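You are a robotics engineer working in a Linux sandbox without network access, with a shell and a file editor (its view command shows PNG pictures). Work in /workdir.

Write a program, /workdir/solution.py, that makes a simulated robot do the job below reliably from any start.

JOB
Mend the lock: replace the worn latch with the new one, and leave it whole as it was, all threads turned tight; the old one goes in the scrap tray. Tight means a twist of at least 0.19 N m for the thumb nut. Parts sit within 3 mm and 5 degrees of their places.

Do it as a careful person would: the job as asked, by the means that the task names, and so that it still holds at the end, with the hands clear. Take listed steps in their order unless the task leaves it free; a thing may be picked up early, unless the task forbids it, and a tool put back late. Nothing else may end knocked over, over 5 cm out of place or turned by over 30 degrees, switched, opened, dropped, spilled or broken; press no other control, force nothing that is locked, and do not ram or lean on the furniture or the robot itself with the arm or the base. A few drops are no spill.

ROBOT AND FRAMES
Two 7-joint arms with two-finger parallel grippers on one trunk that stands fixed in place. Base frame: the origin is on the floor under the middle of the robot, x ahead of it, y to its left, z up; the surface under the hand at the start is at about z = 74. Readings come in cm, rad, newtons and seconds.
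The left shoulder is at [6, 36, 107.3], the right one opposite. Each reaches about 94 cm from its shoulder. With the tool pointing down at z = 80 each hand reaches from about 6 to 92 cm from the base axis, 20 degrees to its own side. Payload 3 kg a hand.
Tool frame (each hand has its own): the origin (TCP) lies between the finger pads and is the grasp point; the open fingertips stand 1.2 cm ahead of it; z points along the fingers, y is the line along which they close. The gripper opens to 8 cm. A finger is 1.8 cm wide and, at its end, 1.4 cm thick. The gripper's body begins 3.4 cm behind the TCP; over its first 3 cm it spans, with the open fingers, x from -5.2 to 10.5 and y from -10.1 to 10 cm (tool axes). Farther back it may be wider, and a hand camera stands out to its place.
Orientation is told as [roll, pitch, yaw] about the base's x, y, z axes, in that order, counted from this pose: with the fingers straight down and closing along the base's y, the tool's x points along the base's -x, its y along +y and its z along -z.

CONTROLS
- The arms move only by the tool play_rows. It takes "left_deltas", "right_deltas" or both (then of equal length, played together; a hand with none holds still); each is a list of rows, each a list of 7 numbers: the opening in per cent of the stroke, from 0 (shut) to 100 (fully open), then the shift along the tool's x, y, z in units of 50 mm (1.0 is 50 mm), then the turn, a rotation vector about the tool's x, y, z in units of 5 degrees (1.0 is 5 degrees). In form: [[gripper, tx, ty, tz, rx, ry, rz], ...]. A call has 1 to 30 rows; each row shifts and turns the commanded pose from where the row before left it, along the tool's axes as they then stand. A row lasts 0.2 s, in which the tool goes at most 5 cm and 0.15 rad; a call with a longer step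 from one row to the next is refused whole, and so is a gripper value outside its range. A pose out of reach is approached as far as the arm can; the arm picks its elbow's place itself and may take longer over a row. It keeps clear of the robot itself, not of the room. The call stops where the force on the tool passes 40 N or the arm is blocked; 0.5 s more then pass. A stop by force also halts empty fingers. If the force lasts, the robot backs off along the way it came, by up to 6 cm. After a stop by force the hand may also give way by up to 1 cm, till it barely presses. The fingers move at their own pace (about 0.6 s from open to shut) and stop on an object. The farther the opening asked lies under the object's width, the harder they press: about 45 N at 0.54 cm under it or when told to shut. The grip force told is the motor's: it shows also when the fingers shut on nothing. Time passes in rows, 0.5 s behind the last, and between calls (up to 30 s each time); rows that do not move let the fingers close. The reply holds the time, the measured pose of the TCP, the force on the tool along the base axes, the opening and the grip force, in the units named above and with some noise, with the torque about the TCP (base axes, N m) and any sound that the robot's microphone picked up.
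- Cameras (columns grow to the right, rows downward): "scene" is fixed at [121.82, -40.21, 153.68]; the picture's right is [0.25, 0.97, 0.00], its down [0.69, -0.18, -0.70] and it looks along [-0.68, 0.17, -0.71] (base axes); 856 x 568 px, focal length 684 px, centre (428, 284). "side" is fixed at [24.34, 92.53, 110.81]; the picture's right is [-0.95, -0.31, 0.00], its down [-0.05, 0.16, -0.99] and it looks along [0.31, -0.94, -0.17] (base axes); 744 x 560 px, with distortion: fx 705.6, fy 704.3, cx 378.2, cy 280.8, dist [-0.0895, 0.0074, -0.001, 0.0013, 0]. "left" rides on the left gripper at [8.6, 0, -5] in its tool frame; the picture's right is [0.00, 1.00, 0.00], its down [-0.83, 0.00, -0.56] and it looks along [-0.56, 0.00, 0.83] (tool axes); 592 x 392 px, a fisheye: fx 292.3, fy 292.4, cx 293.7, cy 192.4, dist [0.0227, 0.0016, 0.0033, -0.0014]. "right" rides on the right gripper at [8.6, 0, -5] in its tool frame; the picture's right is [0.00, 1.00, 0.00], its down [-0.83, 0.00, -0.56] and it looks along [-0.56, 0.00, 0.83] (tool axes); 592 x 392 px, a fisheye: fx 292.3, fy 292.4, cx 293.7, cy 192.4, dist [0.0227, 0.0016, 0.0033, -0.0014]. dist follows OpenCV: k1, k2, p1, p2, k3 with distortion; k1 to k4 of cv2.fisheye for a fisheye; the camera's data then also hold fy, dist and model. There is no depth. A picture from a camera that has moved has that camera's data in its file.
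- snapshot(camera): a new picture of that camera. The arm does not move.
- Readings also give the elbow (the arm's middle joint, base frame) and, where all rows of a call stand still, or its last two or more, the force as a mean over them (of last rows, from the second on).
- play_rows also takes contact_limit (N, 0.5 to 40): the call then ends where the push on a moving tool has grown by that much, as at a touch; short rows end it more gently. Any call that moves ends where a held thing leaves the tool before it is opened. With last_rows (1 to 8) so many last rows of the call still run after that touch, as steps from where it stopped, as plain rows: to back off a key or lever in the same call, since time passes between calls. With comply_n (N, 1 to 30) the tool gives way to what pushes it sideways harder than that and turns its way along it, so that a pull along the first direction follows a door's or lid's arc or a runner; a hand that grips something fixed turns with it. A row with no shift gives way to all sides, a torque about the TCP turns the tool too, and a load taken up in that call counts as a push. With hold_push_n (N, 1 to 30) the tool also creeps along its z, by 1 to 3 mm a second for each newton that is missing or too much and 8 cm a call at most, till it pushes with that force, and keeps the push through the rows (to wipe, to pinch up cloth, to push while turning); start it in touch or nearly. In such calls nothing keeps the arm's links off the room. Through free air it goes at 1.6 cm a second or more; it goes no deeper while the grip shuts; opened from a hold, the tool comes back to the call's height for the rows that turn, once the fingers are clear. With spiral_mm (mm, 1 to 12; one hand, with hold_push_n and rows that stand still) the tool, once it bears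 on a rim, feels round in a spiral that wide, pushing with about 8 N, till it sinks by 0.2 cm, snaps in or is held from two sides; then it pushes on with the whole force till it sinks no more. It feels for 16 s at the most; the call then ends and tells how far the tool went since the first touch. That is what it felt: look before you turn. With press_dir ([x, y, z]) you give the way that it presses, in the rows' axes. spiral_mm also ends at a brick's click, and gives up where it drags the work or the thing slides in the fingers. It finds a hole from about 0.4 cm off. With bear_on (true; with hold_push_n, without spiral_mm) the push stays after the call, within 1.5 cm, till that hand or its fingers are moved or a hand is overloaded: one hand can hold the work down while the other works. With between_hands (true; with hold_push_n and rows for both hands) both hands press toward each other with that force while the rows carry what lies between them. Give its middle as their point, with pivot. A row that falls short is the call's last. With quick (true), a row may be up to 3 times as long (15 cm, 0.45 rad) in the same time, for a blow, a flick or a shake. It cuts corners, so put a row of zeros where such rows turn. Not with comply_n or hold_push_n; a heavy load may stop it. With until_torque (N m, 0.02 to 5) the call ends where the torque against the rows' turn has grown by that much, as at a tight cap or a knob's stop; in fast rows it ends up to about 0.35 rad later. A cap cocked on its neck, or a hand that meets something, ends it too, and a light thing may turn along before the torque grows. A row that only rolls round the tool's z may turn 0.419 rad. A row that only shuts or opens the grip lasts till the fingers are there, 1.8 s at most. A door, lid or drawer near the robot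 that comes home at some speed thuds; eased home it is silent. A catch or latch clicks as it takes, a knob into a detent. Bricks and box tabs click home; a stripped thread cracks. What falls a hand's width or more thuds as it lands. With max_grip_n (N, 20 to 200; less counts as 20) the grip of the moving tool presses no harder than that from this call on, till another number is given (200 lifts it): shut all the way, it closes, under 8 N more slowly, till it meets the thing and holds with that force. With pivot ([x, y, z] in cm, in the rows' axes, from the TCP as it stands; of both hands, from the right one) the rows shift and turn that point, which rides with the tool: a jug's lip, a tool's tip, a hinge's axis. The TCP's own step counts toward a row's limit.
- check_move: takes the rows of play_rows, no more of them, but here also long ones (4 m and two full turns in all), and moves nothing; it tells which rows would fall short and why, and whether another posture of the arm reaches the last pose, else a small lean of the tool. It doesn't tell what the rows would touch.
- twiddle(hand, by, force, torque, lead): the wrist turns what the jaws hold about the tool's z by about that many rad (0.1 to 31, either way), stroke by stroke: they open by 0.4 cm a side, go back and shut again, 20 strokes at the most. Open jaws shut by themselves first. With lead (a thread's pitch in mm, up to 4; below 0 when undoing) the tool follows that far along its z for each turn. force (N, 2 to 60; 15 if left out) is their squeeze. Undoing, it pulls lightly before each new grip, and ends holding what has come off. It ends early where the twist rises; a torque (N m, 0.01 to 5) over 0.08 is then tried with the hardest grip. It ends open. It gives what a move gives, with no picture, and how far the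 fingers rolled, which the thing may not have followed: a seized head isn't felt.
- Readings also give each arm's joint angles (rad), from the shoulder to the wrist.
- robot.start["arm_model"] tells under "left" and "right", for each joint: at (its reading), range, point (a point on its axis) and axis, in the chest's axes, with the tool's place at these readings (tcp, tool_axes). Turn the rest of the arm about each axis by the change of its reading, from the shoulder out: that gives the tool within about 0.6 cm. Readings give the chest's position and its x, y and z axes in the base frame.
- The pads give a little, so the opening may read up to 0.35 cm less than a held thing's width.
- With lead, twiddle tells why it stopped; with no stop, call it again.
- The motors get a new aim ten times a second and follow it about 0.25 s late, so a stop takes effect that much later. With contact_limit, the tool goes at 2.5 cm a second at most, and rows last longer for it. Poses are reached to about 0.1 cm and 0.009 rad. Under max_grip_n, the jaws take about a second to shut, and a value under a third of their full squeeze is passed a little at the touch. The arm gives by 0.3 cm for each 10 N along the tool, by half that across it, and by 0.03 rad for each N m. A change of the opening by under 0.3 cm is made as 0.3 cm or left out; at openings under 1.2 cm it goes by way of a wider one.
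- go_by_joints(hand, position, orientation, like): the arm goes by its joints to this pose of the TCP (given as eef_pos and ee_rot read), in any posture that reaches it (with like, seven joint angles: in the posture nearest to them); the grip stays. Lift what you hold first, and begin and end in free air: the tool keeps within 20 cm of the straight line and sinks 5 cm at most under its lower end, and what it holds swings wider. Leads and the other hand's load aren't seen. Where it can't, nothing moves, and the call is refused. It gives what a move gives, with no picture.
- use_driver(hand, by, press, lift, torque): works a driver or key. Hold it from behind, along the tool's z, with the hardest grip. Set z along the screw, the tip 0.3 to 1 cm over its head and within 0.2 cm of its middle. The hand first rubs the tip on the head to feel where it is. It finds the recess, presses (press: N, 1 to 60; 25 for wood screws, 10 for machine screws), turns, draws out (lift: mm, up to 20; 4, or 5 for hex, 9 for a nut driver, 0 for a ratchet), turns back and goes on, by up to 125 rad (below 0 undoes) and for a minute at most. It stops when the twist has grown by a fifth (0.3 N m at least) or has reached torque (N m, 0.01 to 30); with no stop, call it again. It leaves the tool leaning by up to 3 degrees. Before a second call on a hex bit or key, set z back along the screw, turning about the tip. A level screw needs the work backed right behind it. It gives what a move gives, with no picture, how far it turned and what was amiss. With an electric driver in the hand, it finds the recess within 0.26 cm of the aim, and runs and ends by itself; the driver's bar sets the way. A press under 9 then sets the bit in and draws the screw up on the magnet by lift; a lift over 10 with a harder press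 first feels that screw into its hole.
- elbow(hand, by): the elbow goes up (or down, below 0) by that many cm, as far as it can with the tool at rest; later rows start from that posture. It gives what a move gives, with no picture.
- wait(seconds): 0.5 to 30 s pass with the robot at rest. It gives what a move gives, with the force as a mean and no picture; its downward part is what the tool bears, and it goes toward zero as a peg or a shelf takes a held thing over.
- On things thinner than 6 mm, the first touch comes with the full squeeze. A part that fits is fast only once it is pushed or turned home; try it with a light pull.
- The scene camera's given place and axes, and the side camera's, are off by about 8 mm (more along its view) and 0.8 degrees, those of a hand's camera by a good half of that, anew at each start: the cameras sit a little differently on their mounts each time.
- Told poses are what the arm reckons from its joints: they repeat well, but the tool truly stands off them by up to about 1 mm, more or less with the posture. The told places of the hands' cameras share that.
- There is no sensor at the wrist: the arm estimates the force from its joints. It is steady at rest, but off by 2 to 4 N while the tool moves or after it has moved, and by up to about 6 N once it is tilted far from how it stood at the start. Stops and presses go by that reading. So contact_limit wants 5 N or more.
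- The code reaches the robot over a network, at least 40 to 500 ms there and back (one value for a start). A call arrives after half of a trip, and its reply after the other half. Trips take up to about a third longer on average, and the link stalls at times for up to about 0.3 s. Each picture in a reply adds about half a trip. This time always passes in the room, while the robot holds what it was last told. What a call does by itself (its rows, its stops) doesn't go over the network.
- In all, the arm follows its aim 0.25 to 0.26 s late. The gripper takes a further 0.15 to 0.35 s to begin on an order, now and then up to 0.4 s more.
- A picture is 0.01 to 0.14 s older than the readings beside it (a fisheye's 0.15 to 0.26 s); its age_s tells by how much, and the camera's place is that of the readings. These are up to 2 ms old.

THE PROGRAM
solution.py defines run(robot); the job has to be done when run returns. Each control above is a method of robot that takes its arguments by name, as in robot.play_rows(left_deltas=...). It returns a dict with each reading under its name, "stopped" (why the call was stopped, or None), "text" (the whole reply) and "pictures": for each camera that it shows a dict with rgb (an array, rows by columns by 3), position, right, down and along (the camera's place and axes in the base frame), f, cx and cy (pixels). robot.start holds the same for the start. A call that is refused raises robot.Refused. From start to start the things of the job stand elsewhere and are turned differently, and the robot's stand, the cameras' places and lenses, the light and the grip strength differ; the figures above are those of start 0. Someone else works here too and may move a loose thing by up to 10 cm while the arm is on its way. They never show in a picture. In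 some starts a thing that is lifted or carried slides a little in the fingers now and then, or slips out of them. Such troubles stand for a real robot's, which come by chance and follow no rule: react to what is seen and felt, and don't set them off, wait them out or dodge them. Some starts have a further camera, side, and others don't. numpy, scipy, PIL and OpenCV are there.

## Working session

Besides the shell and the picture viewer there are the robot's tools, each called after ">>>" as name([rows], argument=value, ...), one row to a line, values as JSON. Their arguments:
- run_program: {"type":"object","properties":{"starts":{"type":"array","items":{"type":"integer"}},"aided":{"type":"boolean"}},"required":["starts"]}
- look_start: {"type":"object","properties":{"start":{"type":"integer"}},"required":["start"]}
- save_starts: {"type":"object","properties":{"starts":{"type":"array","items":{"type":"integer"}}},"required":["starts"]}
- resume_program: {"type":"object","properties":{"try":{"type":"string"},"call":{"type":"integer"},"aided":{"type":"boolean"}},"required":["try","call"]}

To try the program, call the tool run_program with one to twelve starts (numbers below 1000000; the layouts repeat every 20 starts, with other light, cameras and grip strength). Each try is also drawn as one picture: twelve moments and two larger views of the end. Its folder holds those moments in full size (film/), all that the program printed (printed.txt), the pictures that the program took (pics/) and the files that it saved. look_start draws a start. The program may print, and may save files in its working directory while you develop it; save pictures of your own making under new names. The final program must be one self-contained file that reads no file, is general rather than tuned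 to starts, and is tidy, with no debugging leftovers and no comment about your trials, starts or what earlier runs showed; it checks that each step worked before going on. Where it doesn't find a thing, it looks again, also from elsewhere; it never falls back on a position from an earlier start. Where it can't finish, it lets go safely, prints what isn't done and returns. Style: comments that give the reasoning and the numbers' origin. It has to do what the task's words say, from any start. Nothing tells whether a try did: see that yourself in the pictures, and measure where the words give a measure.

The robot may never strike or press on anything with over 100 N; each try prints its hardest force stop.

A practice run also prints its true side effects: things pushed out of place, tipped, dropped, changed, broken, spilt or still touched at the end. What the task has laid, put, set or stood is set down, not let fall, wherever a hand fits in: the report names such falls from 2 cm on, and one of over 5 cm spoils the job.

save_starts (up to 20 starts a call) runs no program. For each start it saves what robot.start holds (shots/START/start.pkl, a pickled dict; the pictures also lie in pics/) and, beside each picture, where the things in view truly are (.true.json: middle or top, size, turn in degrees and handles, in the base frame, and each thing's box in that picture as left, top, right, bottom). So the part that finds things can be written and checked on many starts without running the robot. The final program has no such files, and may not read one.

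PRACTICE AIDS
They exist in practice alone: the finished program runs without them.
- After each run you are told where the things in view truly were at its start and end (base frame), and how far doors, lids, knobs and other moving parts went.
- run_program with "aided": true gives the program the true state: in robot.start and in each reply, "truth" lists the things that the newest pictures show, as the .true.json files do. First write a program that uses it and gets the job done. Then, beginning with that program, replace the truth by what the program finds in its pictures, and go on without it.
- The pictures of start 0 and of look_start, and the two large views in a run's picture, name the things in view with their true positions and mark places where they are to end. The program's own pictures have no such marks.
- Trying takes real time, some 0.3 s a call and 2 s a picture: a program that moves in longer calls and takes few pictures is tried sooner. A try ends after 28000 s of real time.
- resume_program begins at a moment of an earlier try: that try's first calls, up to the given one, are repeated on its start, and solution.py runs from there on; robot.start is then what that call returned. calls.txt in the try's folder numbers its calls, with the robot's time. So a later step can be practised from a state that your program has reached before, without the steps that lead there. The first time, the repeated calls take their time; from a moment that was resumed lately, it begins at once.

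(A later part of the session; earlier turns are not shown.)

>>> run_program(starts=[0,1,2,3,4,5,6,7,8,9,10,11], aided=true)

```text
start 0: the program ran to its end; ended at 829 s after 505 calls; force stops 0; side effects: none; picture: runs/017_start0/film.png
truly, at the start (base frame, cm): new latch middle [52.2, -5.3, 74.8], turned 44.0 degrees; lock cover middle [64.0, -21.0, 79.0], turned -90.0 degrees; thumb nut middle [63.6, -17.6, 79.2], turned -90.0 degrees; thumb nut middle [60.2, -27.0, 79.2], turned -90.0 degrees; worn latch middle [66.2, -17.8, 77.0], turned -90.0 degrees; lock scrap top [86.0, -8.7, 74.4], turned -100.0 degrees; cover rest middle [67.0, -45.5, 74.6], turned -90.0 degrees; leaflet middle [88.0, -41.2, 87.3], turned -95.0 degrees
truly, at the end (base frame, cm): new latch middle [66.2, -17.8, 77.0], turned -90.0 degrees; lock cover middle [64.0, -21.1, 79.0], turned -90.0 degrees; thumb nut middle [63.6, -17.6, 79.2], turned 33.0 degrees; thumb nut middle [60.2, -27.0, 79.2], turned 36.0 degrees; worn latch middle [86.1, -9.8, 75.2], turned 94.0 degrees; lock scrap top [85.9, -8.8, 74.4], turned -100.0 degrees; cover rest middle [67.0, -45.5, 74.6], turned -90.0 degrees
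truly, parts that move: red mailer tuck flap turns from 90 (shut) to 0 (open) degrees: -0 at the start, -0 to -0 on the way, -0 at the end; red mailer right lid wing turns from 90 (shut) to 0 (open) degrees: 0 at the start, 0 to 0 on the way, 0 at the end
The lock is mended.

start 1: the program ran to its end; ended at 913 s after 528 calls; force stops 0; side effects: none; picture: runs/017_start1/film.png
truly, at the start (base frame, cm): new latch middle [45.8, 7.0, 74.8], turned 163.0 degrees; lock cover middle [59.0, -11.0, 79.0], turned -90.0 degrees; thumb nut middle [58.6, -7.6, 79.2], turned -90.0 degrees; thumb nut middle [55.2, -17.0, 79.2], turned -90.0 degrees; worn latch middle [61.2, -7.8, 77.0], turned -90.0 degrees; lock scrap top [70.8, 11.3, 74.4], turned -102.0 degrees; scrap tray middle [70.8, 11.3, 75.5], turned -102.0 degrees; cover rest middle [62.0, -35.5, 74.6], turned -90.0 degrees; leaflet middle [90.9, -25.2, 87.3], turned -106.0 degrees
truly, at the end (base frame, cm): new latch middle [61.2, -7.7, 77.0], turned -90.0 degrees; lock cover middle [59.1, -11.0, 79.0], turned -90.0 degrees; thumb nut middle [58.6, -7.6, 79.2], turned 41.0 degrees; thumb nut middle [55.2, -17.0, 79.2], turned 38.0 degrees; worn latch middle [70.1, 12.1, 75.2], turned 50.0 degrees; lock scrap top [70.8, 11.3, 74.4], turned -102.0 degrees; oat flaker middle [56.0, -87.2, 101.8], turned 0.0 degrees; cover rest middle [62.0, -35.5, 74.6], turned -90.0 degrees
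The lock is mended.

start 2: the program ran to its end; ended at 860 s after 496 calls; force stops 0; side effects: none; picture: runs/017_start2/film.png
truly, at the start (base frame, cm): new latch middle [45.7, 7.1, 74.8], turned -6.0 degrees; lock cover middle [59.0, -11.0, 79.0], turned -90.0 degrees; thumb nut middle [58.6, -7.6, 79.2], turned -90.0 degrees; thumb nut middle [55.2, -17.0, 79.2], turned -90.0 degrees; worn latch middle [61.2, -7.8, 77.0], turned -90.0 degrees; lock scrap top [72.6, 15.9, 74.4], turned -78.0 degrees; scrap tray middle [72.6, 15.9, 75.5], turned -78.0 degrees; cover rest middle [62.0, -35.5, 74.6], turned -90.0 degrees; leaflet middle [89.6, -19.8, 87.3], turned -107.0 degrees
truly, at the end (base frame, cm): new latch middle [61.2, -7.8, 77.0], turned -90.0 degrees; lock cover middle [59.1, -11.1, 79.0], turned -90.0 degrees; thumb nut middle [58.6, -7.6, 79.2], turned 57.0 degrees; thumb nut middle [55.2, -17.0, 79.2], turned 38.0 degrees; worn latch middle [72.2, 14.6, 75.2], turned -63.0 degrees; lock scrap top [72.6, 15.9, 74.4], turned -78.0 degrees; oat flaker middle [56.0, -87.3, 101.8], turned 0.0 degrees; cover rest middle [62.0, -35.5, 74.6], turned -90.0 degrees
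The lock is mended.

start 3: the program ran to its end; ended at 1013 s after 515 calls; force stops 0; side effects: none; picture: runs/017_start3/film.png
truly, at the start (base frame, cm): new latch middle [56.9, 18.5, 74.8], turned 91.0 degrees; lock cover middle [64.0, -6.0, 79.0], turned -90.0 degrees; thumb nut middle [63.6, -2.6, 79.2], turned -90.0 degrees; thumb nut middle [60.2, -12.0, 79.2], turned -90.0 degrees; worn latch middle [66.2, -2.8, 77.0], turned -90.0 degrees; lock scrap top [86.4, 13.3, 74.4], turned -88.0 degrees; scrap tray middle [86.4, 13.3, 75.5], turned -88.0 degrees; cover rest middle [67.0, -30.5, 74.6], turned -90.0 degrees
truly, at the end (base frame, cm): new latch middle [66.2, -2.9, 77.0], turned -90.0 degrees; lock cover middle [64.1, -6.0, 79.0], turned -90.0 degrees; thumb nut middle [63.6, -2.6, 79.2], turned 39.0 degrees; thumb nut middle [60.2, -12.0, 79.2], turned 36.0 degrees; worn latch middle [86.3, 14.1, 75.2], turned 89.0 degrees; lock scrap top [86.4, 13.3, 74.4], turned -88.0 degrees; oat flaker middle [61.0, -82.3, 101.8], turned 0.0 degrees
truly, parts that move: red mailer tuck flap turns from 90 (shut) to 0 (open) degrees: -0 at the start, -0 to -0 on the way, -0 at the end
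The lock is mended.

start 4: the program ran to its end; ended at 913 s after 496 calls; force stops 0; side effects: none; picture: runs/017_start4/film.png
truly, at the start (base frame, cm): new latch middle [42.8, 9.9, 74.8], turned 157.0 degrees; lock cover middle [59.0, -11.0, 79.0], turned -90.0 degrees; thumb nut middle [58.6, -7.6, 79.2], turned -90.0 degrees; thumb nut middle [55.2, -17.0, 79.2], turned -90.0 degrees; worn latch middle [61.2, -7.8, 77.0], turned -90.0 degrees; lock scrap top [70.0, 12.3, 74.4], turned -65.0 degrees; scrap tray middle [70.0, 12.3, 75.5], turned -65.0 degrees; cover rest middle [62.0, -35.5, 74.6], turned -90.0 degrees
truly, at the end (base frame, cm): new latch middle [61.2, -7.8, 77.0], turned -90.0 degrees; lock cover middle [59.1, -11.1, 79.0], turned -90.0 degrees; thumb nut middle [58.6, -7.6, 79.2], turned 52.0 degrees; thumb nut middle [55.2, -17.0, 79.2], turned 36.0 degrees; worn latch middle [70.2, 13.4, 75.2], turned -94.0 degrees; lock scrap top [70.0, 12.3, 74.4], turned -65.0 degrees; oat flaker middle [56.0, -87.3, 101.8], turned 0.0 degrees; cover rest middle [62.0, -35.5, 74.6], turned -90.0 degrees
Trouble: the thumb nut slipped out of the fingers.
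The lock is mended.

start 5: the program ran to its end; ended at 174 s after 103 calls; force stops 0; side effects: none; picture: runs/017_start5/film.png
truly, at the start (base frame, cm): new latch middle [45.6, -11.2, 74.8], turned -109.0 degrees; lock cover middle [64.0, -16.0, 79.0], turned -90.0 degrees; thumb nut middle [63.6, -12.6, 79.2], turned -90.0 degrees; thumb nut middle [60.2, -22.0, 79.2], turned -90.0 degrees; worn latch middle [66.2, -12.8, 77.0], turned -90.0 degrees; lock scrap top [73.0, 3.9, 74.4], turned -8.0 degrees; scrap tray middle [73.0, 3.9, 75.5], turned -8.0 degrees; cover rest middle [67.0, -40.5, 74.6], turned -90.0 degrees; leaflet middle [89.9, -29.5, 87.3], turned -87.0 degrees
truly, at the end (base frame, cm): new latch middle [45.6, -11.2, 74.8], turned -109.0 degrees; lock cover middle [64.0, -16.0, 79.0], turned -90.0 degrees; thumb nut middle [45.9, -30.7, 74.9], turned -22.0 degrees; thumb nut middle [60.2, -22.0, 79.2], turned -90.0 degrees; worn latch middle [66.2, -12.8, 77.0], turned -90.0 degrees; lock scrap top [73.0, 3.9, 74.4], turned -8.0 degrees; cover rest middle [67.0, -40.5, 74.6], turned -90.0 degrees; leaflet middle [89.9, -29.5, 87.3], turned -87.0 degrees
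Trouble: the thumb nut met something on its way down.
Stopped: the thumb nut met something on its way down. Not done: take the first thumb nut off; take the second thumb nut off; take the cover off; put the worn latch in the scrap tray; fit the new latch; put the cover on; screw the first thumb nut on; screw the second thumb nut on.

  File "solution.py", line 1331, in run
    try:_run(robot)
        ~~~~^^^^^^^
  File "solution.py", line 1307, in run
    Job(robot).do()
    ~~~~~~~~~~~~~^^
  File "solution.py", line 1303, in do
    self.travel(self.hand.parking)
    ~~~~~~~~~~~^^^^^^^^^^^^^^^^^^^
  File "solution.py", line 780, in travel
    self.hand.move(*self.route(target), step=3.5)
    ~~~~~~~~~~~~~~^^^^^^^^^^^^^^^^^^^^^^^^^^^^^^^
  File "solution.py", line 571, in move
    stopped = self.play(self.rows_through(targets, step) + [self.row()] * pause)
  File "solution.py", line 564, in play
    raise Trouble(f"the {thing.name} slipped out of the fingers")
<run_path>.Trouble: the thumb nut slipped out of the fingers

start 6: the program ran to its end; ended at 835 s after 497 calls; force stops 0; side effects: none; picture: runs/017_start6/film.png
truly, at the start (base frame, cm): new latch middle [47.8, -4.6, 74.8], turned -69.0 degrees; lock cover middle [64.0, -11.0, 79.0], turned -90.0 degrees; thumb nut middle [63.6, -7.6, 79.2], turned -90.0 degrees; thumb nut middle [60.2, -17.0, 79.2], turned -90.0 degrees; worn latch middle [66.2, -7.8, 77.0], turned -90.0 degrees; lock scrap top [65.2, 17.0, 74.4], turned 0.0 degrees; cover rest middle [67.0, -35.5, 74.6], turned -90.0 degrees; scrap tray middle [65.2, 17.0, 75.5], turned 0.0 degrees; leaflet middle [95.9, -19.9, 87.3], turned -91.0 degrees
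truly, at the end (base frame, cm): new latch middle [66.2, -7.8, 77.0], turned -90.0 degrees; lock cover middle [64.1, -11.0, 79.0], turned -90.0 degrees; thumb nut middle [63.6, -7.6, 79.2], turned 41.0 degrees; thumb nut middle [60.2, -17.0, 79.2], turned 32.0 degrees; worn latch middle [65.9, 17.6, 75.2], turned -14.0 degrees; lock scrap top [65.2, 17.0, 74.4], turned 0.0 degrees; oat flaker middle [61.0, -87.3, 101.8], turned 0.0 degrees; cover rest middle [67.0, -35.5, 74.6], turned -90.0 degrees
The lock is mended.

start 7: the program ran to its end; ended at 885 s after 538 calls; force stops 0; side effects: none; picture: runs/017_start7/film.png
truly, at the start (base frame, cm): new latch middle [47.1, -1.2, 74.8], turned -21.0 degrees; lock cover middle [64.0, -16.0, 79.0], turned -90.0 degrees; thumb nut middle [63.6, -12.6, 79.2], turned -90.0 degrees; thumb nut middle [60.2, -22.0, 79.2], turned -90.0 degrees; worn latch middle [66.2, -12.8, 77.0], turned -90.0 degrees; lock scrap top [67.1, 9.5, 74.4], turned -107.0 degrees; scrap tray middle [67.1, 9.5, 75.5], turned -107.0 degrees; cover rest middle [67.0, -40.5, 74.6], turned -90.0 degrees; leaflet middle [94.3, -23.5, 87.3], turned -94.0 degrees
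truly, at the end (base frame, cm): new latch middle [66.2, -12.8, 77.0], turned -90.0 degrees; lock cover middle [64.1, -16.1, 79.0], turned -90.0 degrees; thumb nut middle [63.6, -12.6, 79.2], turned 46.0 degrees; thumb nut middle [60.2, -22.0, 79.2], turned 36.0 degrees; worn latch middle [67.0, 9.4, 75.2], turned -92.0 degrees; lock scrap top [67.1, 9.5, 74.4], turned -107.0 degrees; cover rest middle [67.0, -40.5, 74.6], turned -90.0 degrees; oat flaker middle [61.0, -92.3, 101.8], turned 0.0 degrees
Trouble: the new latch does not go into its place.
The lock is mended.

start 8: the program ran to its end; ended at 964 s after 511 calls; force stops 0; side effects: none; picture: runs/017_start8/film.png
truly, at the start (base frame, cm): new latch middle [48.1, 10.9, 74.8], turned 102.0 degrees; lock cover middle [59.0, -11.0, 79.0], turned -90.0 degrees; thumb nut middle [58.6, -7.6, 79.2], turned -90.0 degrees; thumb nut middle [55.2, -17.0, 79.2], turned -90.0 degrees; worn latch middle [61.2, -7.8, 77.0], turned -90.0 degrees; lock scrap top [61.0, 16.4, 74.4], turned -81.0 degrees; scrap tray middle [61.0, 16.4, 75.5], turned -81.0 degrees; cover rest middle [62.0, -35.5, 74.6], turned -90.0 degrees
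truly, at the end (base frame, cm): new latch middle [61.2, -7.8, 77.0], turned -90.0 degrees; lock cover middle [59.1, -11.0, 79.0], turned -90.0 degrees; thumb nut middle [58.6, -7.6, 79.2], turned 46.0 degrees; thumb nut middle [55.2, -17.0, 79.2], turned 33.0 degrees; worn latch middle [60.9, 17.1, 75.2], turned -95.0 degrees; lock scrap top [61.0, 16.4, 74.4], turned -81.0 degrees; oat flaker middle [56.0, -87.2, 101.8], turned 0.0 degrees; cover rest middle [62.0, -35.5, 74.6], turned -90.0 degrees
The lock is mended.

start 9: the program ran to its end; ended at 1472 s after 880 calls; force stops 0; side effects: none; picture: runs/017_start9/film.png
truly, at the start (base frame, cm): new latch middle [52.4, -0.3, 74.8], turned 76.0 degrees; lock cover middle [64.0, -16.0, 79.0], turned -90.0 degrees; thumb nut middle [63.6, -12.6, 79.2], turned -90.0 degrees; thumb nut middle [60.2, -22.0, 79.2], turned -90.0 degrees; worn latch middle [66.2, -12.8, 77.0], turned -90.0 degrees; lock scrap top [67.5, 10.8, 74.4], turned 98.0 degrees; scrap tray middle [67.5, 10.8, 75.5], turned 98.0 degrees; cover rest middle [67.0, -40.5, 74.6], turned -90.0 degrees
truly, at the end (base frame, cm): new latch middle [66.2, -12.8, 77.0], turned -90.0 degrees; lock cover middle [64.1, -16.1, 79.0], turned -90.0 degrees; thumb nut middle [63.6, -12.7, 79.2], turned -165.0 degrees; thumb nut middle [47.1, -19.0, 74.9], turned -114.0 degrees; worn latch middle [66.9, 9.9, 75.2], turned -82.0 degrees; lock scrap top [67.5, 10.8, 74.4], turned 98.0 degrees; cover rest middle [67.0, -40.5, 74.6], turned -90.0 degrees
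Trouble: the thumb nut slipped out of the fingers.
Trouble: the thumb nut slipped out of the fingers.
Trouble: the thumb nut does not take the thread.
Trouble: the thumb nut slipped out of the fingers.
Trouble: the thumb nut is no longer where it was.
Stopped: ten attempts failed. Not done: screw the first thumb nut on; screw the second thumb nut on.

start 10: the program ran to its end; ended at 888 s after 486 calls; force stops 1, the hardest at 40 N; side effects: none; picture: runs/017_start10/film.png
truly, at the start (base frame, cm): new latch middle [52.1, 22.6, 74.8], turned 23.0 degrees; lock cover middle [59.0, -6.0, 79.0], turned -90.0 degrees; thumb nut middle [58.6, -2.6, 79.2], turned -90.0 degrees; thumb nut middle [55.2, -12.0, 79.2], turned -90.0 degrees; worn latch middle [61.2, -2.8, 77.0], turned -90.0 degrees; lock scrap top [72.7, 19.4, 74.4], turned -113.0 degrees; scrap tray middle [72.7, 19.4, 75.5], turned -113.0 degrees; cover rest middle [62.0, -30.5, 74.6], turned -90.0 degrees; leaflet middle [87.2, -13.7, 87.3], turned -97.0 degrees
truly, at the end (base frame, cm): new latch middle [61.2, -2.9, 77.0], turned -90.0 degrees; lock cover middle [59.0, -6.0, 79.0], turned -90.0 degrees; thumb nut middle [58.6, -2.6, 79.2], turned 44.0 degrees; thumb nut middle [55.2, -12.0, 79.2], turned 40.0 degrees; worn latch middle [72.3, 18.7, 75.2], turned -99.0 degrees; lock scrap top [72.7, 19.4, 74.4], turned -113.0 degrees; oat flaker middle [56.0, -82.3, 101.8], turned 0.0 degrees; cover rest middle [62.0, -30.5, 74.6], turned -90.0 degrees
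The lock is mended.

start 11: the program ran to its end; ended at 591 s after 322 calls; force stops 0; side effects: none; picture: runs/017_start11/film.png
truly, at the start (base frame, cm): new latch middle [54.7, 17.0, 74.8], turned 31.0 degrees; lock cover middle [64.0, -6.0, 79.0], turned -90.0 degrees; thumb nut middle [63.6, -2.6, 79.2], turned -90.0 degrees; thumb nut middle [60.2, -12.0, 79.2], turned -90.0 degrees; worn latch middle [66.2, -2.8, 77.0], turned -90.0 degrees; lock scrap top [77.8, 15.3, 74.4], turned -101.0 degrees; scrap tray middle [77.8, 15.3, 75.5], turned -101.0 degrees; cover rest middle [67.0, -30.5, 74.6], turned -90.0 degrees
truly, at the end (base frame, cm): new latch middle [54.7, 17.0, 74.8], turned 31.0 degrees; lock cover middle [67.1, -30.5, 76.2], turned -90.0 degrees; thumb nut middle [50.2, -3.9, 74.9], turned -131.0 degrees; thumb nut middle [50.2, -16.0, 74.9], turned -123.0 degrees; worn latch middle [66.2, -2.8, 77.0], turned -90.0 degrees; lock scrap top [77.8, 15.3, 74.4], turned -101.0 degrees; oat flaker middle [61.0, -82.3, 101.8], turned 0.0 degrees
Trouble: the left camera's pictures do not fit the lock.
Trouble: the left camera's pictures do not fit the lock.
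Trouble: the left camera's pictures do not fit the lock.
Trouble: the left camera's pictures do not fit the lock.
Trouble: the left camera's pictures do not fit the lock.
Trouble: the left camera's pictures do not fit the lock.
Stopped: ten attempts failed. Not done: put the worn latch in the scrap tray; fit the new latch; put the cover on; screw the first thumb nut on; screw the second thumb nut on.
```

```bash
cd /workdir && ls && ls runs | tail -20 && wc -l src/*.py && cat lg.sh
```

```text
base.py
build.py
cam.py
dims.py
ed.py
eng.py
geo1.py
geo2.py
geo3.py
lg.sh
mont.py
off.py
pics
runs
sh.py
shots
solution.py
src
start0
t1.py
t2.py
t3.py
t4.py
t5.py
t6.py
tab.py
v
x_torque.py
014_start1
015_start0
015_start1
015_start14
016_start12
016_start2
016_start5
016_start8
017_start0
017_start1
017_start10
017_start11
017_start2
017_start3
017_start4
017_start5
017_start6
017_start7
017_start8
017_start9
   68 src/collect.py
   26 src/dbg.py
    2 src/p0_doc.py
  228 src/p1_geometry.py
  199 src/p2_vision.py
  177 src/p3_hand.py
  131 src/p4_bench.py
  290 src/p5_handling.py
  280 src/p6_job.py
 1401 total
#!/bin/bash
# short view of a run's log: lg.sh runs/NNN_startS [pattern]
sed -n '/chart/,$p' $1/log.txt | grep -v '^ *[0-9.]*   #' | grep -v 'cand.*False' | grep -E "${2:-.}" | cut -c1-${3:-170}
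```

```bash
cd /workdir && cat src/p0_doc.py src/p1_geometry.py src/p2_vision.py
```

```text
"""Mends a rim lock."""

import itertools

import cv2
import numpy as np
from numpy.linalg import inv, norm
from scipy.ndimage import distance_transform_edt, gaussian_filter1d, map_coordinates, maximum_filter1d
from scipy.spatial.transform import Rotation

# ---------------------------------------------------------------------------
# Poses: 4x4 matrices, in cm and rad
# ---------------------------------------------------------------------------

TABLE = 74.0                        # height of the table top, as told
DOWN = np.diag([-1.0, 1.0, -1.0])   # the tool's axes at roll = pitch = yaw = 0


def pose(position=(0, 0, 0), axes=np.eye(3)):
    T = np.eye(4)
    T[:3, :3], T[:3, 3] = axes, position
    return T


def screw(x=0, y=0, z=0, rx=0, ry=0, rz=0):
    """The pose made of a shift and a rotation vector."""
    return pose((x, y, z), Rotation.from_rotvec([rx, ry, rz]).as_matrix())


def put(T, points):
    return np.asarray(points, float) @ T[:3, :3].T + T[:3, 3]


def raised(T, height):
    return screw(z=height) @ T


def wrap(angle):
    return (angle + np.pi) % (2 * np.pi) - np.pi


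def gap(A, B):
    """Distance and angle between two poses."""
    D = inv(A) @ B
    return norm(D[:3, 3]), Rotation.from_matrix(D[:3, :3]).magnitude()


def tool_pose(position, yaw, lean=(0, 0)):
    """Fingers down, turned by yaw, then tipped by a level rotation vector."""
    turn = Rotation.from_rotvec([*lean, 0]) * Rotation.from_rotvec([0, 0, yaw])
    return pose(position, turn.as_matrix() @ DOWN)


def attitude(T):
    """Yaw and lean of a tool pose: the inverse of tool_pose."""
    turn = Rotation.from_matrix(T[:3, :3] @ DOWN)
    yaw = wrap(2 * np.arctan2(*turn.as_quat()[2:]))
    return yaw, (turn * Rotation.from_rotvec([0, 0, -yaw])).as_rotvec()[:2]


def ramp(x, zero, one):
    return np.clip((x - zero) / (one - zero), 0, 1)


# ---------------------------------------------------------------------------
# Shapes
# ---------------------------------------------------------------------------

def rect(x0, x1, y0, y1):
    return np.array([[x0, y0], [x1, y0], [x1, y1], [x0, y1]], float)


def box(half_x, half_y):
    return rect(-half_x, half_x, -half_y, half_y)


def oval(centre, a, b=None, corners=24):
    t = np.arange(corners) * 2 * np.pi / corners
    return np.c_[a * np.cos(t), (b or a) * np.sin(t)] + centre


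def grid(xs, ys):
    return np.array(list(itertools.product(xs, ys)), float)


def along(outline, spacing, least=1):
    """Evenly spread points on a closed outline, and the side that each lies on."""
    points, sides = [], []
    for i, (a, b) in enumerate(zip(outline, np.roll(outline, -1, 0))):
        count = max(least, int(norm(b - a) / spacing))
        points += [a + (b - a) * (k + 0.5) / count for k in range(count)]
        sides += [i] * count
    return np.array(points), np.array(sides)


class Prism:
    """A convex, counter-clockwise outline drawn up from z0 to z1.

    `edges` names those that show in pictures: t the top rim; T the top rim, B the
    bottom rim and V the uprights where they bound the silhouette. With z0 = z1 it
    is a mark on a surface and hides nothing.
    """

    def __init__(self, outline, z0, z1, edges="tBV"):
        self.outline, self.z0, self.z1 = np.asarray(outline, float), z0, z1
        a, up = self.outline, np.array([0.0, 0.0, 1.0])
        run = np.roll(a, -1, 0) - a
        run = np.c_[run / norm(run, axis=1)[:, None], np.zeros(len(a))]
        out = np.cross(run, up)
        self.normals = np.vstack([out, up, -up])
        self.offsets = np.r_[(out[:, :2] * a).sum(1), z1, -z0]
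        self.corners = np.array([[*xy, z] for xy in a for z in (z0, z1)])
        # One row a sample: place, direction, the normals of the two faces that meet
        # there, and whether it counts only as silhouette.
        rows = []
        for p, i in zip(*along(a, 0.3, least=6 if len(a) < 8 else 1)):   # short ends count too
            if "t" in edges.lower():
                rows.append([*p, z1, *run[i], *up, *(out[i] if z1 > z0 else up), "T" in edges])
            if "B" in edges:
                rows.append([*p, z0, *run[i], *-up, *out[i], True])
        if "V" in edges:
            for i, z in itertools.product(range(len(a)), np.arange(z0 + 0.15, z1 - 0.05, 0.3)):
                rows.append([*a[i], z, *up, *out[i], *out[i - 1], True])
        self.samples = np.array(rows, float).reshape(-1, 13)

    def hides(self, eye, points):
        """Which sight lines from the eye to the points pass through the body."""
        if self.z1 == self.z0:
            return np.zeros(len(points), bool)
        rays = points - eye
        slope = rays @ self.normals.T
        with np.errstate(divide="ignore", invalid="ignore"):
            cut = (self.offsets - self.normals @ eye) / slope
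        enter = np.where(slope < 0, cut, 0).max(1)
        leave = np.where(slope > 0, cut, 1).min(1)
        return (leave - enter) * norm(rays, axis=1) > 0.03


class Shape:
    """A rigid thing: its prisms, and a pattern by which a picture is searched for it.

    The pattern lists (colour, height, points): places that should have that colour.
    `stances` are the ways in which it can lie on a level surface.
    """

    def __init__(self, prisms, pattern=(), stances=(np.eye(4),)):
        self.prisms, self.pattern, self.stances = prisms, pattern, stances
        self.samples = np.vstack([p.samples for p in prisms])
        self.corners = np.vstack([p.corners for p in prisms])
        self.centre = (self.corners.min(0) + self.corners.max(0)) / 2

    def edges_seen_from(self, eye):
        S = self.samples
        first, second = (((eye - S[:, :3]) * S[:, k:k + 3]).sum(1) > 0 for k in (6, 9))
        S = S[np.where(S[:, 12] > 0, first != second, first | second)]
        for prism in self.prisms:
            S = S[~prism.hides(eye, S[:, :3])]
        return S[:, :3], S[:, 3:6]


# The sizes below are the parts' own, measured in close pictures. The lock's frame lies
# on the table under the middle of its case, with y toward the latch's head.
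CASE = box(5.17, 7.47)
CASE_TOP, COVER_TOP = 4.0, 4.3
STUDS = ((-0.4, 3.37), (-3.8, -6.02))
STUD_TOP = 5.5
BOSS, KEYHOLE = (-0.09, -2.24), (-3.3, 0.37)
LATCH_SEAT = screw(2.2, 3.2, 2.2)
NUT_HEIGHT, PITCH = 1.8, 0.1


def cover_fittings(z):
    """The keyhole plate and the knob's boss on a cover whose top lies at z."""
    return [Prism(oval(KEYHOLE, 1.52, 1.03), z, z, "t"),
            Prism(oval(BOSS, 1.81), z, z + 0.1, "t"),
            Prism(oval(BOSS, 1.3), z, z + 1.7, ""),
            Prism(oval(BOSS, 1.48), z + 1.35, z + 1.55, "T"),
            Prism(oval(BOSS, 0.86), z + 1.7, z + 1.7, "t")]


def nut_prisms(centre, z):
    """A thumb nut that stands at z: hub, knurled rim, top face and its hole."""
    top = z + NUT_HEIGHT
    return [Prism(oval(centre, 0.77), z, z + 0.68, "BV"),
            Prism(oval(centre, 1.26), z + 0.68, top - 0.05, "BV"),
            Prism(oval(centre, 1.22), top - 0.05, top, "t"),
            Prism(oval(centre, 0.31, corners=10), top, top, "t")]


BLOCK = Prism(box(7.0, 10.5), 0, 1.7, "TBV")
PLAIN_COVER = np.array([[3, -5], [3.5, 0], [3.5, 5], [1.5, -6], [0, 6.5], [-3.8, 5.5], [-3.8, -2.7]])
STUD_PRISMS = [Prism(oval(stud, 0.3, corners=8), CASE_TOP, STUD_TOP, "") for stud in STUDS]
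CLOSED_LOCK = Shape([BLOCK, Prism(CASE, 1.7, COVER_TOP, "TBV"), *cover_fittings(COVER_TOP), *STUD_PRISMS])
WHOLE_LOCK = Shape(
    [*CLOSED_LOCK.prisms, *nut_prisms(STUDS[0], COVER_TOP), *nut_prisms(STUDS[1], COVER_TOP)],
    [("yellow", 1.7, along(box(6.3, 9.5), 4)[0]),
     ("pale", COVER_TOP, PLAIN_COVER),
     ("yellow", 5.0, np.array([*STUDS, BOSS, KEYHOLE])),
     ("table", 0, along(box(9.5, 14), 6)[0])])
OPEN_LOCK = Shape([BLOCK, Prism(CASE, 1.7, CASE_TOP, "TBV"), *STUD_PRISMS])
COVER = Shape(
    [Prism(CASE, 0, 0.3, "TB"), *cover_fittings(0.3),
     *(Prism(oval(stud, 0.35, corners=10), 0.3, 0.3, "t") for stud in STUDS)],
    [("pale", 0.3, np.vstack([PLAIN_COVER, along(box(4.6, 6.9), 4)[0]])),
     ("yellow", 0.3, grid((-1, 0, 1), (-0.7, 0.7)) + KEYHOLE),
     ("yellow", 1.0, oval(BOSS, 1.25, corners=6))])
NUT = Shape(
    nut_prisms((0, 0), 0),
    [("yellow", 1.0, oval((0, 0), 0.8, corners=8)),
     ("not yellow", 1.0, oval((0, 0), 2.3, corners=12))])
# A latch lies along y with its bevelled head toward +y; head and stem share a flat underside.
LATCH = Shape(
    [Prism([[-0.98, 1.53], [0.98, 1.53], [0.98, 4.11], [-0.6, 5.5], [-0.98, 5.5]], 0, 1.62),
     Prism(rect(-0.49, 0.49, -5.5, 1.53), 0, 1.11)],
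    [("yellow", 0.7, grid([0], np.arange(-5, 5))),
     ("yellow", 0.7, grid((-0.7, 0.7), (2, 3, 4))),
     ("not yellow", 0.7, np.vstack([grid((-1.6, 1.6), (-5, -3, -1)), grid((-2.4, 2.4), (2, 4))])),
     ("not yellow", 0.7, grid((-0.5, 0.5), (-6.7, 6.7)))])
REST_TOP = 1.15
REST = Shape(
    [Prism(rect(-5.95, 5.95, 4.8, 6), 0, REST_TOP), Prism(rect(-5.95, 5.95, -6, -4.8), 0, REST_TOP),
     Prism(box(0.35, 4.8), 0, 0.7, "TB")],
    [("yellow", 0.7, grid((-5.3, -3, 0, 3, 5.3), (-5.4, 5.4))),
     ("yellow", 0.4, grid([0], (-3, 0, 3))),
     ("table", 0, np.vstack([grid((-4, 4), (-2.5, 0, 2.5, -8, 8)), grid((-7.5, 7.5), (-5.4, 5.4))]))])
TRAY_INSIDE, TRAY_FLOOR = (4.5, 7.0), 0.4
TRAY = Shape(
    [Prism(box(4.75, 7.36), 0, 0.4, "B"), Prism(box(4.87, 7.36), 2.7, 3.0, "T")],
    [("red", 2.5, np.vstack([along(box(4.2, 6.7), 2.5)[0], grid((-2, 2), (-3, 3))])),
     ("not red", 2.5, along(box(6.3, 8.8), 2.5)[0])])


# ---------------------------------------------------------------------------
# Seeing with the hand cameras
# ---------------------------------------------------------------------------

# A hand camera's nominal pose in its tool's frame, from the robot's description.
NOMINAL_MOUNT = pose((8.6, 0, -5), np.array([[0, -0.8266, -0.5628], [1, 0, 0], [0, -0.5628, 0.8266]]))

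UNSEEN = 0.6   # a colour out of sight: a half hidden thing is still tried, a blank is not


class Camera:
    """What is learnt about one hand's camera: its true mount and its colour of the table."""

    def __init__(self):
        self.mount = NOMINAL_MOUNT
        self.table_colour = None
        self.calibrated = False


class View:
    """One picture, with the tool's pose and the jaws' opening when it was taken."""

    def __init__(self, camera, picture, tool, width):
        self.camera, self.picture, self.tool = camera, picture, tool
        rgb = np.asarray(picture["rgb"], np.float32)
        # The square root evens out the contrast of edges between dark and bright parts.
        self.image = cv2.GaussianBlur(np.sqrt(rgb / 255), (0, 0), 0.7)
        self.colours = self._classify(cv2.GaussianBlur(rgb, (0, 0), 0.8))
        # What the hand itself hides: pads, fingers and body, each a little too large.
        hand = [Prism(box(3.6, 10.5), -12, -3.2, "")]
        for side in (-1, 1):
            pad = sorted(side * (width / 2 + np.array([-0.15, 1.8])))
            finger = sorted(side * (width / 2 + np.array([0, 3.5])))
            hand += [Prism(rect(-1.2, 1.2, *pad), -1.1, 1.4, ""),
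                     Prism(rect(-1.6, 1.6, *finger), -5, -0.6, "")]
        self.screens = [(np.eye(4), hand)]   # pose in the tool's frame, and prisms

    def _classify(self, rgb):
        """Soft colour classes. Log ratios to the table's colour cancel cast and shade."""
        logs = np.log(rgb + 6)
        if self.camera.table_colour is None:
            # A camera's first picture is an overview, whose upper half is mostly table.
            h, w = logs.shape[:2]
            self.camera.table_colour = np.median(logs[:h // 2, w // 6:-w // 6], (0, 1))
        r, g, b = np.moveaxis(logs - self.camera.table_colour, 2, 0)
        warmth = r - b   # about 0.35 for paper and black lacquer, over 1 for wood and brass
        redness = r + b - 2 * g   # about -0.7 for brass, 0 for rust, over 0.5 for the tray
        red = ramp(redness, 0.25, 0.5) * ramp(warmth, 0.45, 0.8)
        glare = ramp(rgb[..., 1], 238, 250)   # brass that mirrors a lamp turns white
        yellow = np.maximum(ramp(warmth, 0.45, 0.8), glare) * (1 - red)
        table = ramp(warmth, 0.3, 0.1) * ramp(g, -1.1, -0.8) * (1 - glare)
        return {"table": table, "yellow": yellow, "red": red,
                "rust": ramp(redness, -0.35, -0.15) * (1 - glare),
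                "not yellow": 1 - yellow, "not red": 1 - red,
                "pale": np.clip(1 - table - yellow - red, 0, 1)}

    @property
    def eye(self):
        return self.tool @ self.camera.mount

    def project(self, points):
        """Pixels of points given in the camera's frame (OpenCV's fisheye model)."""
        p = self.picture
        radius = np.hypot(points[:, 0], points[:, 1]) + 1e-12
        angle = np.arctan2(radius, points[:, 2])
        scale = angle * np.polyval([*p["dist"][::-1], 1], angle ** 2) / radius
        return points[:, :2] * scale[:, None] * (p["f"], p["fy"]) + (p["cx"], p["cy"])

    def shows(self, points):
        """Which points of the camera's frame lie in the picture and clear of the hand."""
        size = np.array(self.image.shape[1::-1])
        off = self.project(points) - size / 2
        # The lens's circle cuts off the picture's corners.
        seen = (abs(off) < size / 2 - 5).all(1) & (norm(off, axis=1) < 0.53 * size[0])
        for place, prisms in self.screens:
            eye = inv(place) @ self.camera.mount
            for prism in prisms:
                seen[seen] = ~prism.hides(eye[:3, 3], put(eye, points[seen]))
        return seen

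    def colour_at(self, colour, points, unseen=UNSEEN):
        points = put(inv(self.eye), points)
        values = map_coordinates(self.colours[colour], self.project(points).T[::-1], order=1)
        return np.where(self.shows(points), values, unseen).astype(np.float32)

    def plan(self, colour, xs, ys, z, unseen=UNSEEN):
        """A colour class as a map from above, for things at the height z."""
        x, y = np.meshgrid(xs, ys, indexing="ij")
        return self.colour_at(colour, np.c_[x.ravel(), y.ravel(), np.full(x.size, z)], unseen).reshape(x.shape)

    def resemblance(self, pattern, T):
        """How well a pattern fits at a pose, from 0 to 1."""
        return np.prod([self.colour_at(colour, put(T, np.c_[points, np.full(len(points), z)])).mean()
                        for colour, z, points in pattern])

    def edge_offsets(self, pixels, normals, reach):
        """How far along each normal the likeliest edge lies, in pixels, and its strength."""
        steps = np.arange(-reach - 2, reach + 2.01, 0.5)
        line = pixels[:, None] + normals[:, None] * steps[:, None]
        aside = normals[:, None, ::-1] * (-1.5, 1.5)   # three parallel lines tame the grain
        profile = sum(np.stack([map_coordinates(self.image[..., c], (q[..., 1], q[..., 0]),
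                                                order=1, mode="nearest") for c in range(3)], -1)
                      for q in (line - aside, line, line + aside)) / 3
        slope = 2 * norm(gaussian_filter1d(profile, 1.2, axis=1, order=1), axis=2)
        mid, near = slope[:, 1:-1], steps[1:-1]
        peak = (mid >= slope[:, :-2]) & (mid > slope[:, 2:]) & (abs(near) <= reach)
        merit = np.sqrt(mid) * peak * np.exp(-0.5 * (near / (0.7 * reach)) ** 2)
        k = merit.argmax(1) + 1
        a, b, c = (slope[np.arange(len(k)), k + j] for j in (-1, 0, 1))
        offsets = steps[k] + 0.5 * np.clip(0.5 * (a - c) / (a - 2 * b + c - 1e-9), -1, 1)
        return offsets, b * peak.any(1)


def spot(view, shape, level, centre, radius, most=4):
    """Rough poses at which the shape's pattern fits on a level surface, the best first."""
    cell = max(0.25, radius / 130)
    n = int(radius / cell)
    rim = int(max(norm(p, axis=1).max() for _, _, p in shape.pattern) / cell) + 1
    ticks = cell * np.arange(-n - rim, n + rim + 1)
    maps = [view.plan(colour, centre[0] + ticks, centre[1] + ticks, level + z)
            for colour, z, _ in shape.pattern]
    best, best_yaw = np.zeros((2, 2 * n + 1, 2 * n + 1), np.float32)
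    for yaw in np.radians(np.arange(0, 1 if shape is NUT else 360, 6)):
        turn = screw(rz=yaw)[:2, :2]
        score = 1
        for plan, (_, _, points) in zip(maps, shape.pattern):
            cells = np.rint(points @ turn.T / cell).astype(int) + rim
            score = score * sum(plan[i:i + 2 * n + 1, j:j + 2 * n + 1] for i, j in cells) / len(cells)
        best_yaw[score > best] = yaw
        best = np.maximum(best, score)
    found = []
    while len(found) < most and best.max() > 0.4:
        i, j = np.unravel_index(best.argmax(), best.shape)
        found.append((screw(centre[0] + ticks[i + rim], centre[1] + ticks[j + rim], level,
                            rz=best_yaw[i, j]), best[i, j]))
        cv2.circle(best, (int(j), int(i)), int(0.6 * rim), 0, -1)
    return found


# How far a guess may be off in x, y, z and about these axes, in the thing's own frame.
ON_A_LEVEL = (1, 1, 0.04, 0.003, 0.003, 0.2)
ANYHOW = (0.5, 0.5, 0.5, 0.1, 0.1, 0.1)


def fit(views, shape, guess, spread=ON_A_LEVEL, reaches=(12, 8, 5, 3, 2, 2), calibrate=False):
    """The pose at which the shape's edges lie on those of the pictures, and its support:
    the share of the visible edge samples that have a clear edge within a pixel.

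    With `calibrate` the camera's mount is solved for as well, and each view may be off
    by a fraction of a millimetre, as told poses are.
    """
    sigma = np.array(spread, float)
    if calibrate:
        sigma = np.r_[sigma, [0.6] * 3, [0.012] * 3, [0.03] * 3 * len(views)]
    x = np.zeros(len(sigma))

    def to_cameras(x):
        eyes = [view.eye for view in views]
        if calibrate:
            eyes = [pose(shift) @ eye @ screw(*x[6:12])
                    for eye, shift in zip(eyes, x[12:].reshape(-1, 3))]
        return [inv(eye) @ guess @ screw(*x[:6]) for eye in eyes]

    def residuals(x):
        return np.concatenate([((view.project(put(T, points)) - edge) * normals).sum(1)
                               for view, T, (points, edge, normals) in zip(views, to_cameras(x), matches)])

    for reach in reaches:
        matches, strengths = [], []
        for view, T in zip(views, to_cameras(x)):
            points, runs = shape.edges_seen_from(inv(T)[:3, 3])
            seen = view.shows(put(T, points))
            points, runs = points[seen], runs[seen]
            pixels = view.project(put(T, points))
            run = view.project(put(T, points + 0.01 * runs)) - pixels
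            normals = run[:, ::-1] * (1, -1) / (norm(run, axis=1)[:, None] + 1e-12)
            offsets, strength = view.edge_offsets(pixels, normals, reach)
            matches.append((points, pixels + normals * offsets[:, None], normals))
            strengths.append(strength)
        trust = ramp(np.concatenate(strengths), 0.008, 0.038)   # the grain alone gives 0.008
        if len(trust) < 12:
            return guess, 0.0
        r0 = residuals(x)
        J = np.stack([residuals(x + step) - r0 for step in 1e-4 * np.eye(len(x))], 1) / 1e-4
        dx = np.zeros(len(x))
        for round_ in range(8):   # reweighted least squares, ever harder on stray matches
            r = r0 + J @ dx
            w = trust / 4 / (1 + (r / max(0.5, reach / 4)) ** 2) ** (1 if round_ < 3 else 2)
            dx -= np.linalg.solve(J.T @ (J * w[:, None]) + np.diag(sigma ** -2),
                                  J.T @ (w * r) + (x + dx) / sigma ** 2)
        x = x + dx
    support = np.mean((abs(residuals(x)) < 1) & (trust > 0.2))
    fit.last = (views, matches, to_cameras(x), (abs(residuals(x)) < 1) & (trust > 0.2), x)  #DBG
    if calibrate:
        camera = views[0].camera
        camera.mount = camera.mount @ screw(*x[6:12])
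    return guess @ screw(*x[:6]), support
```

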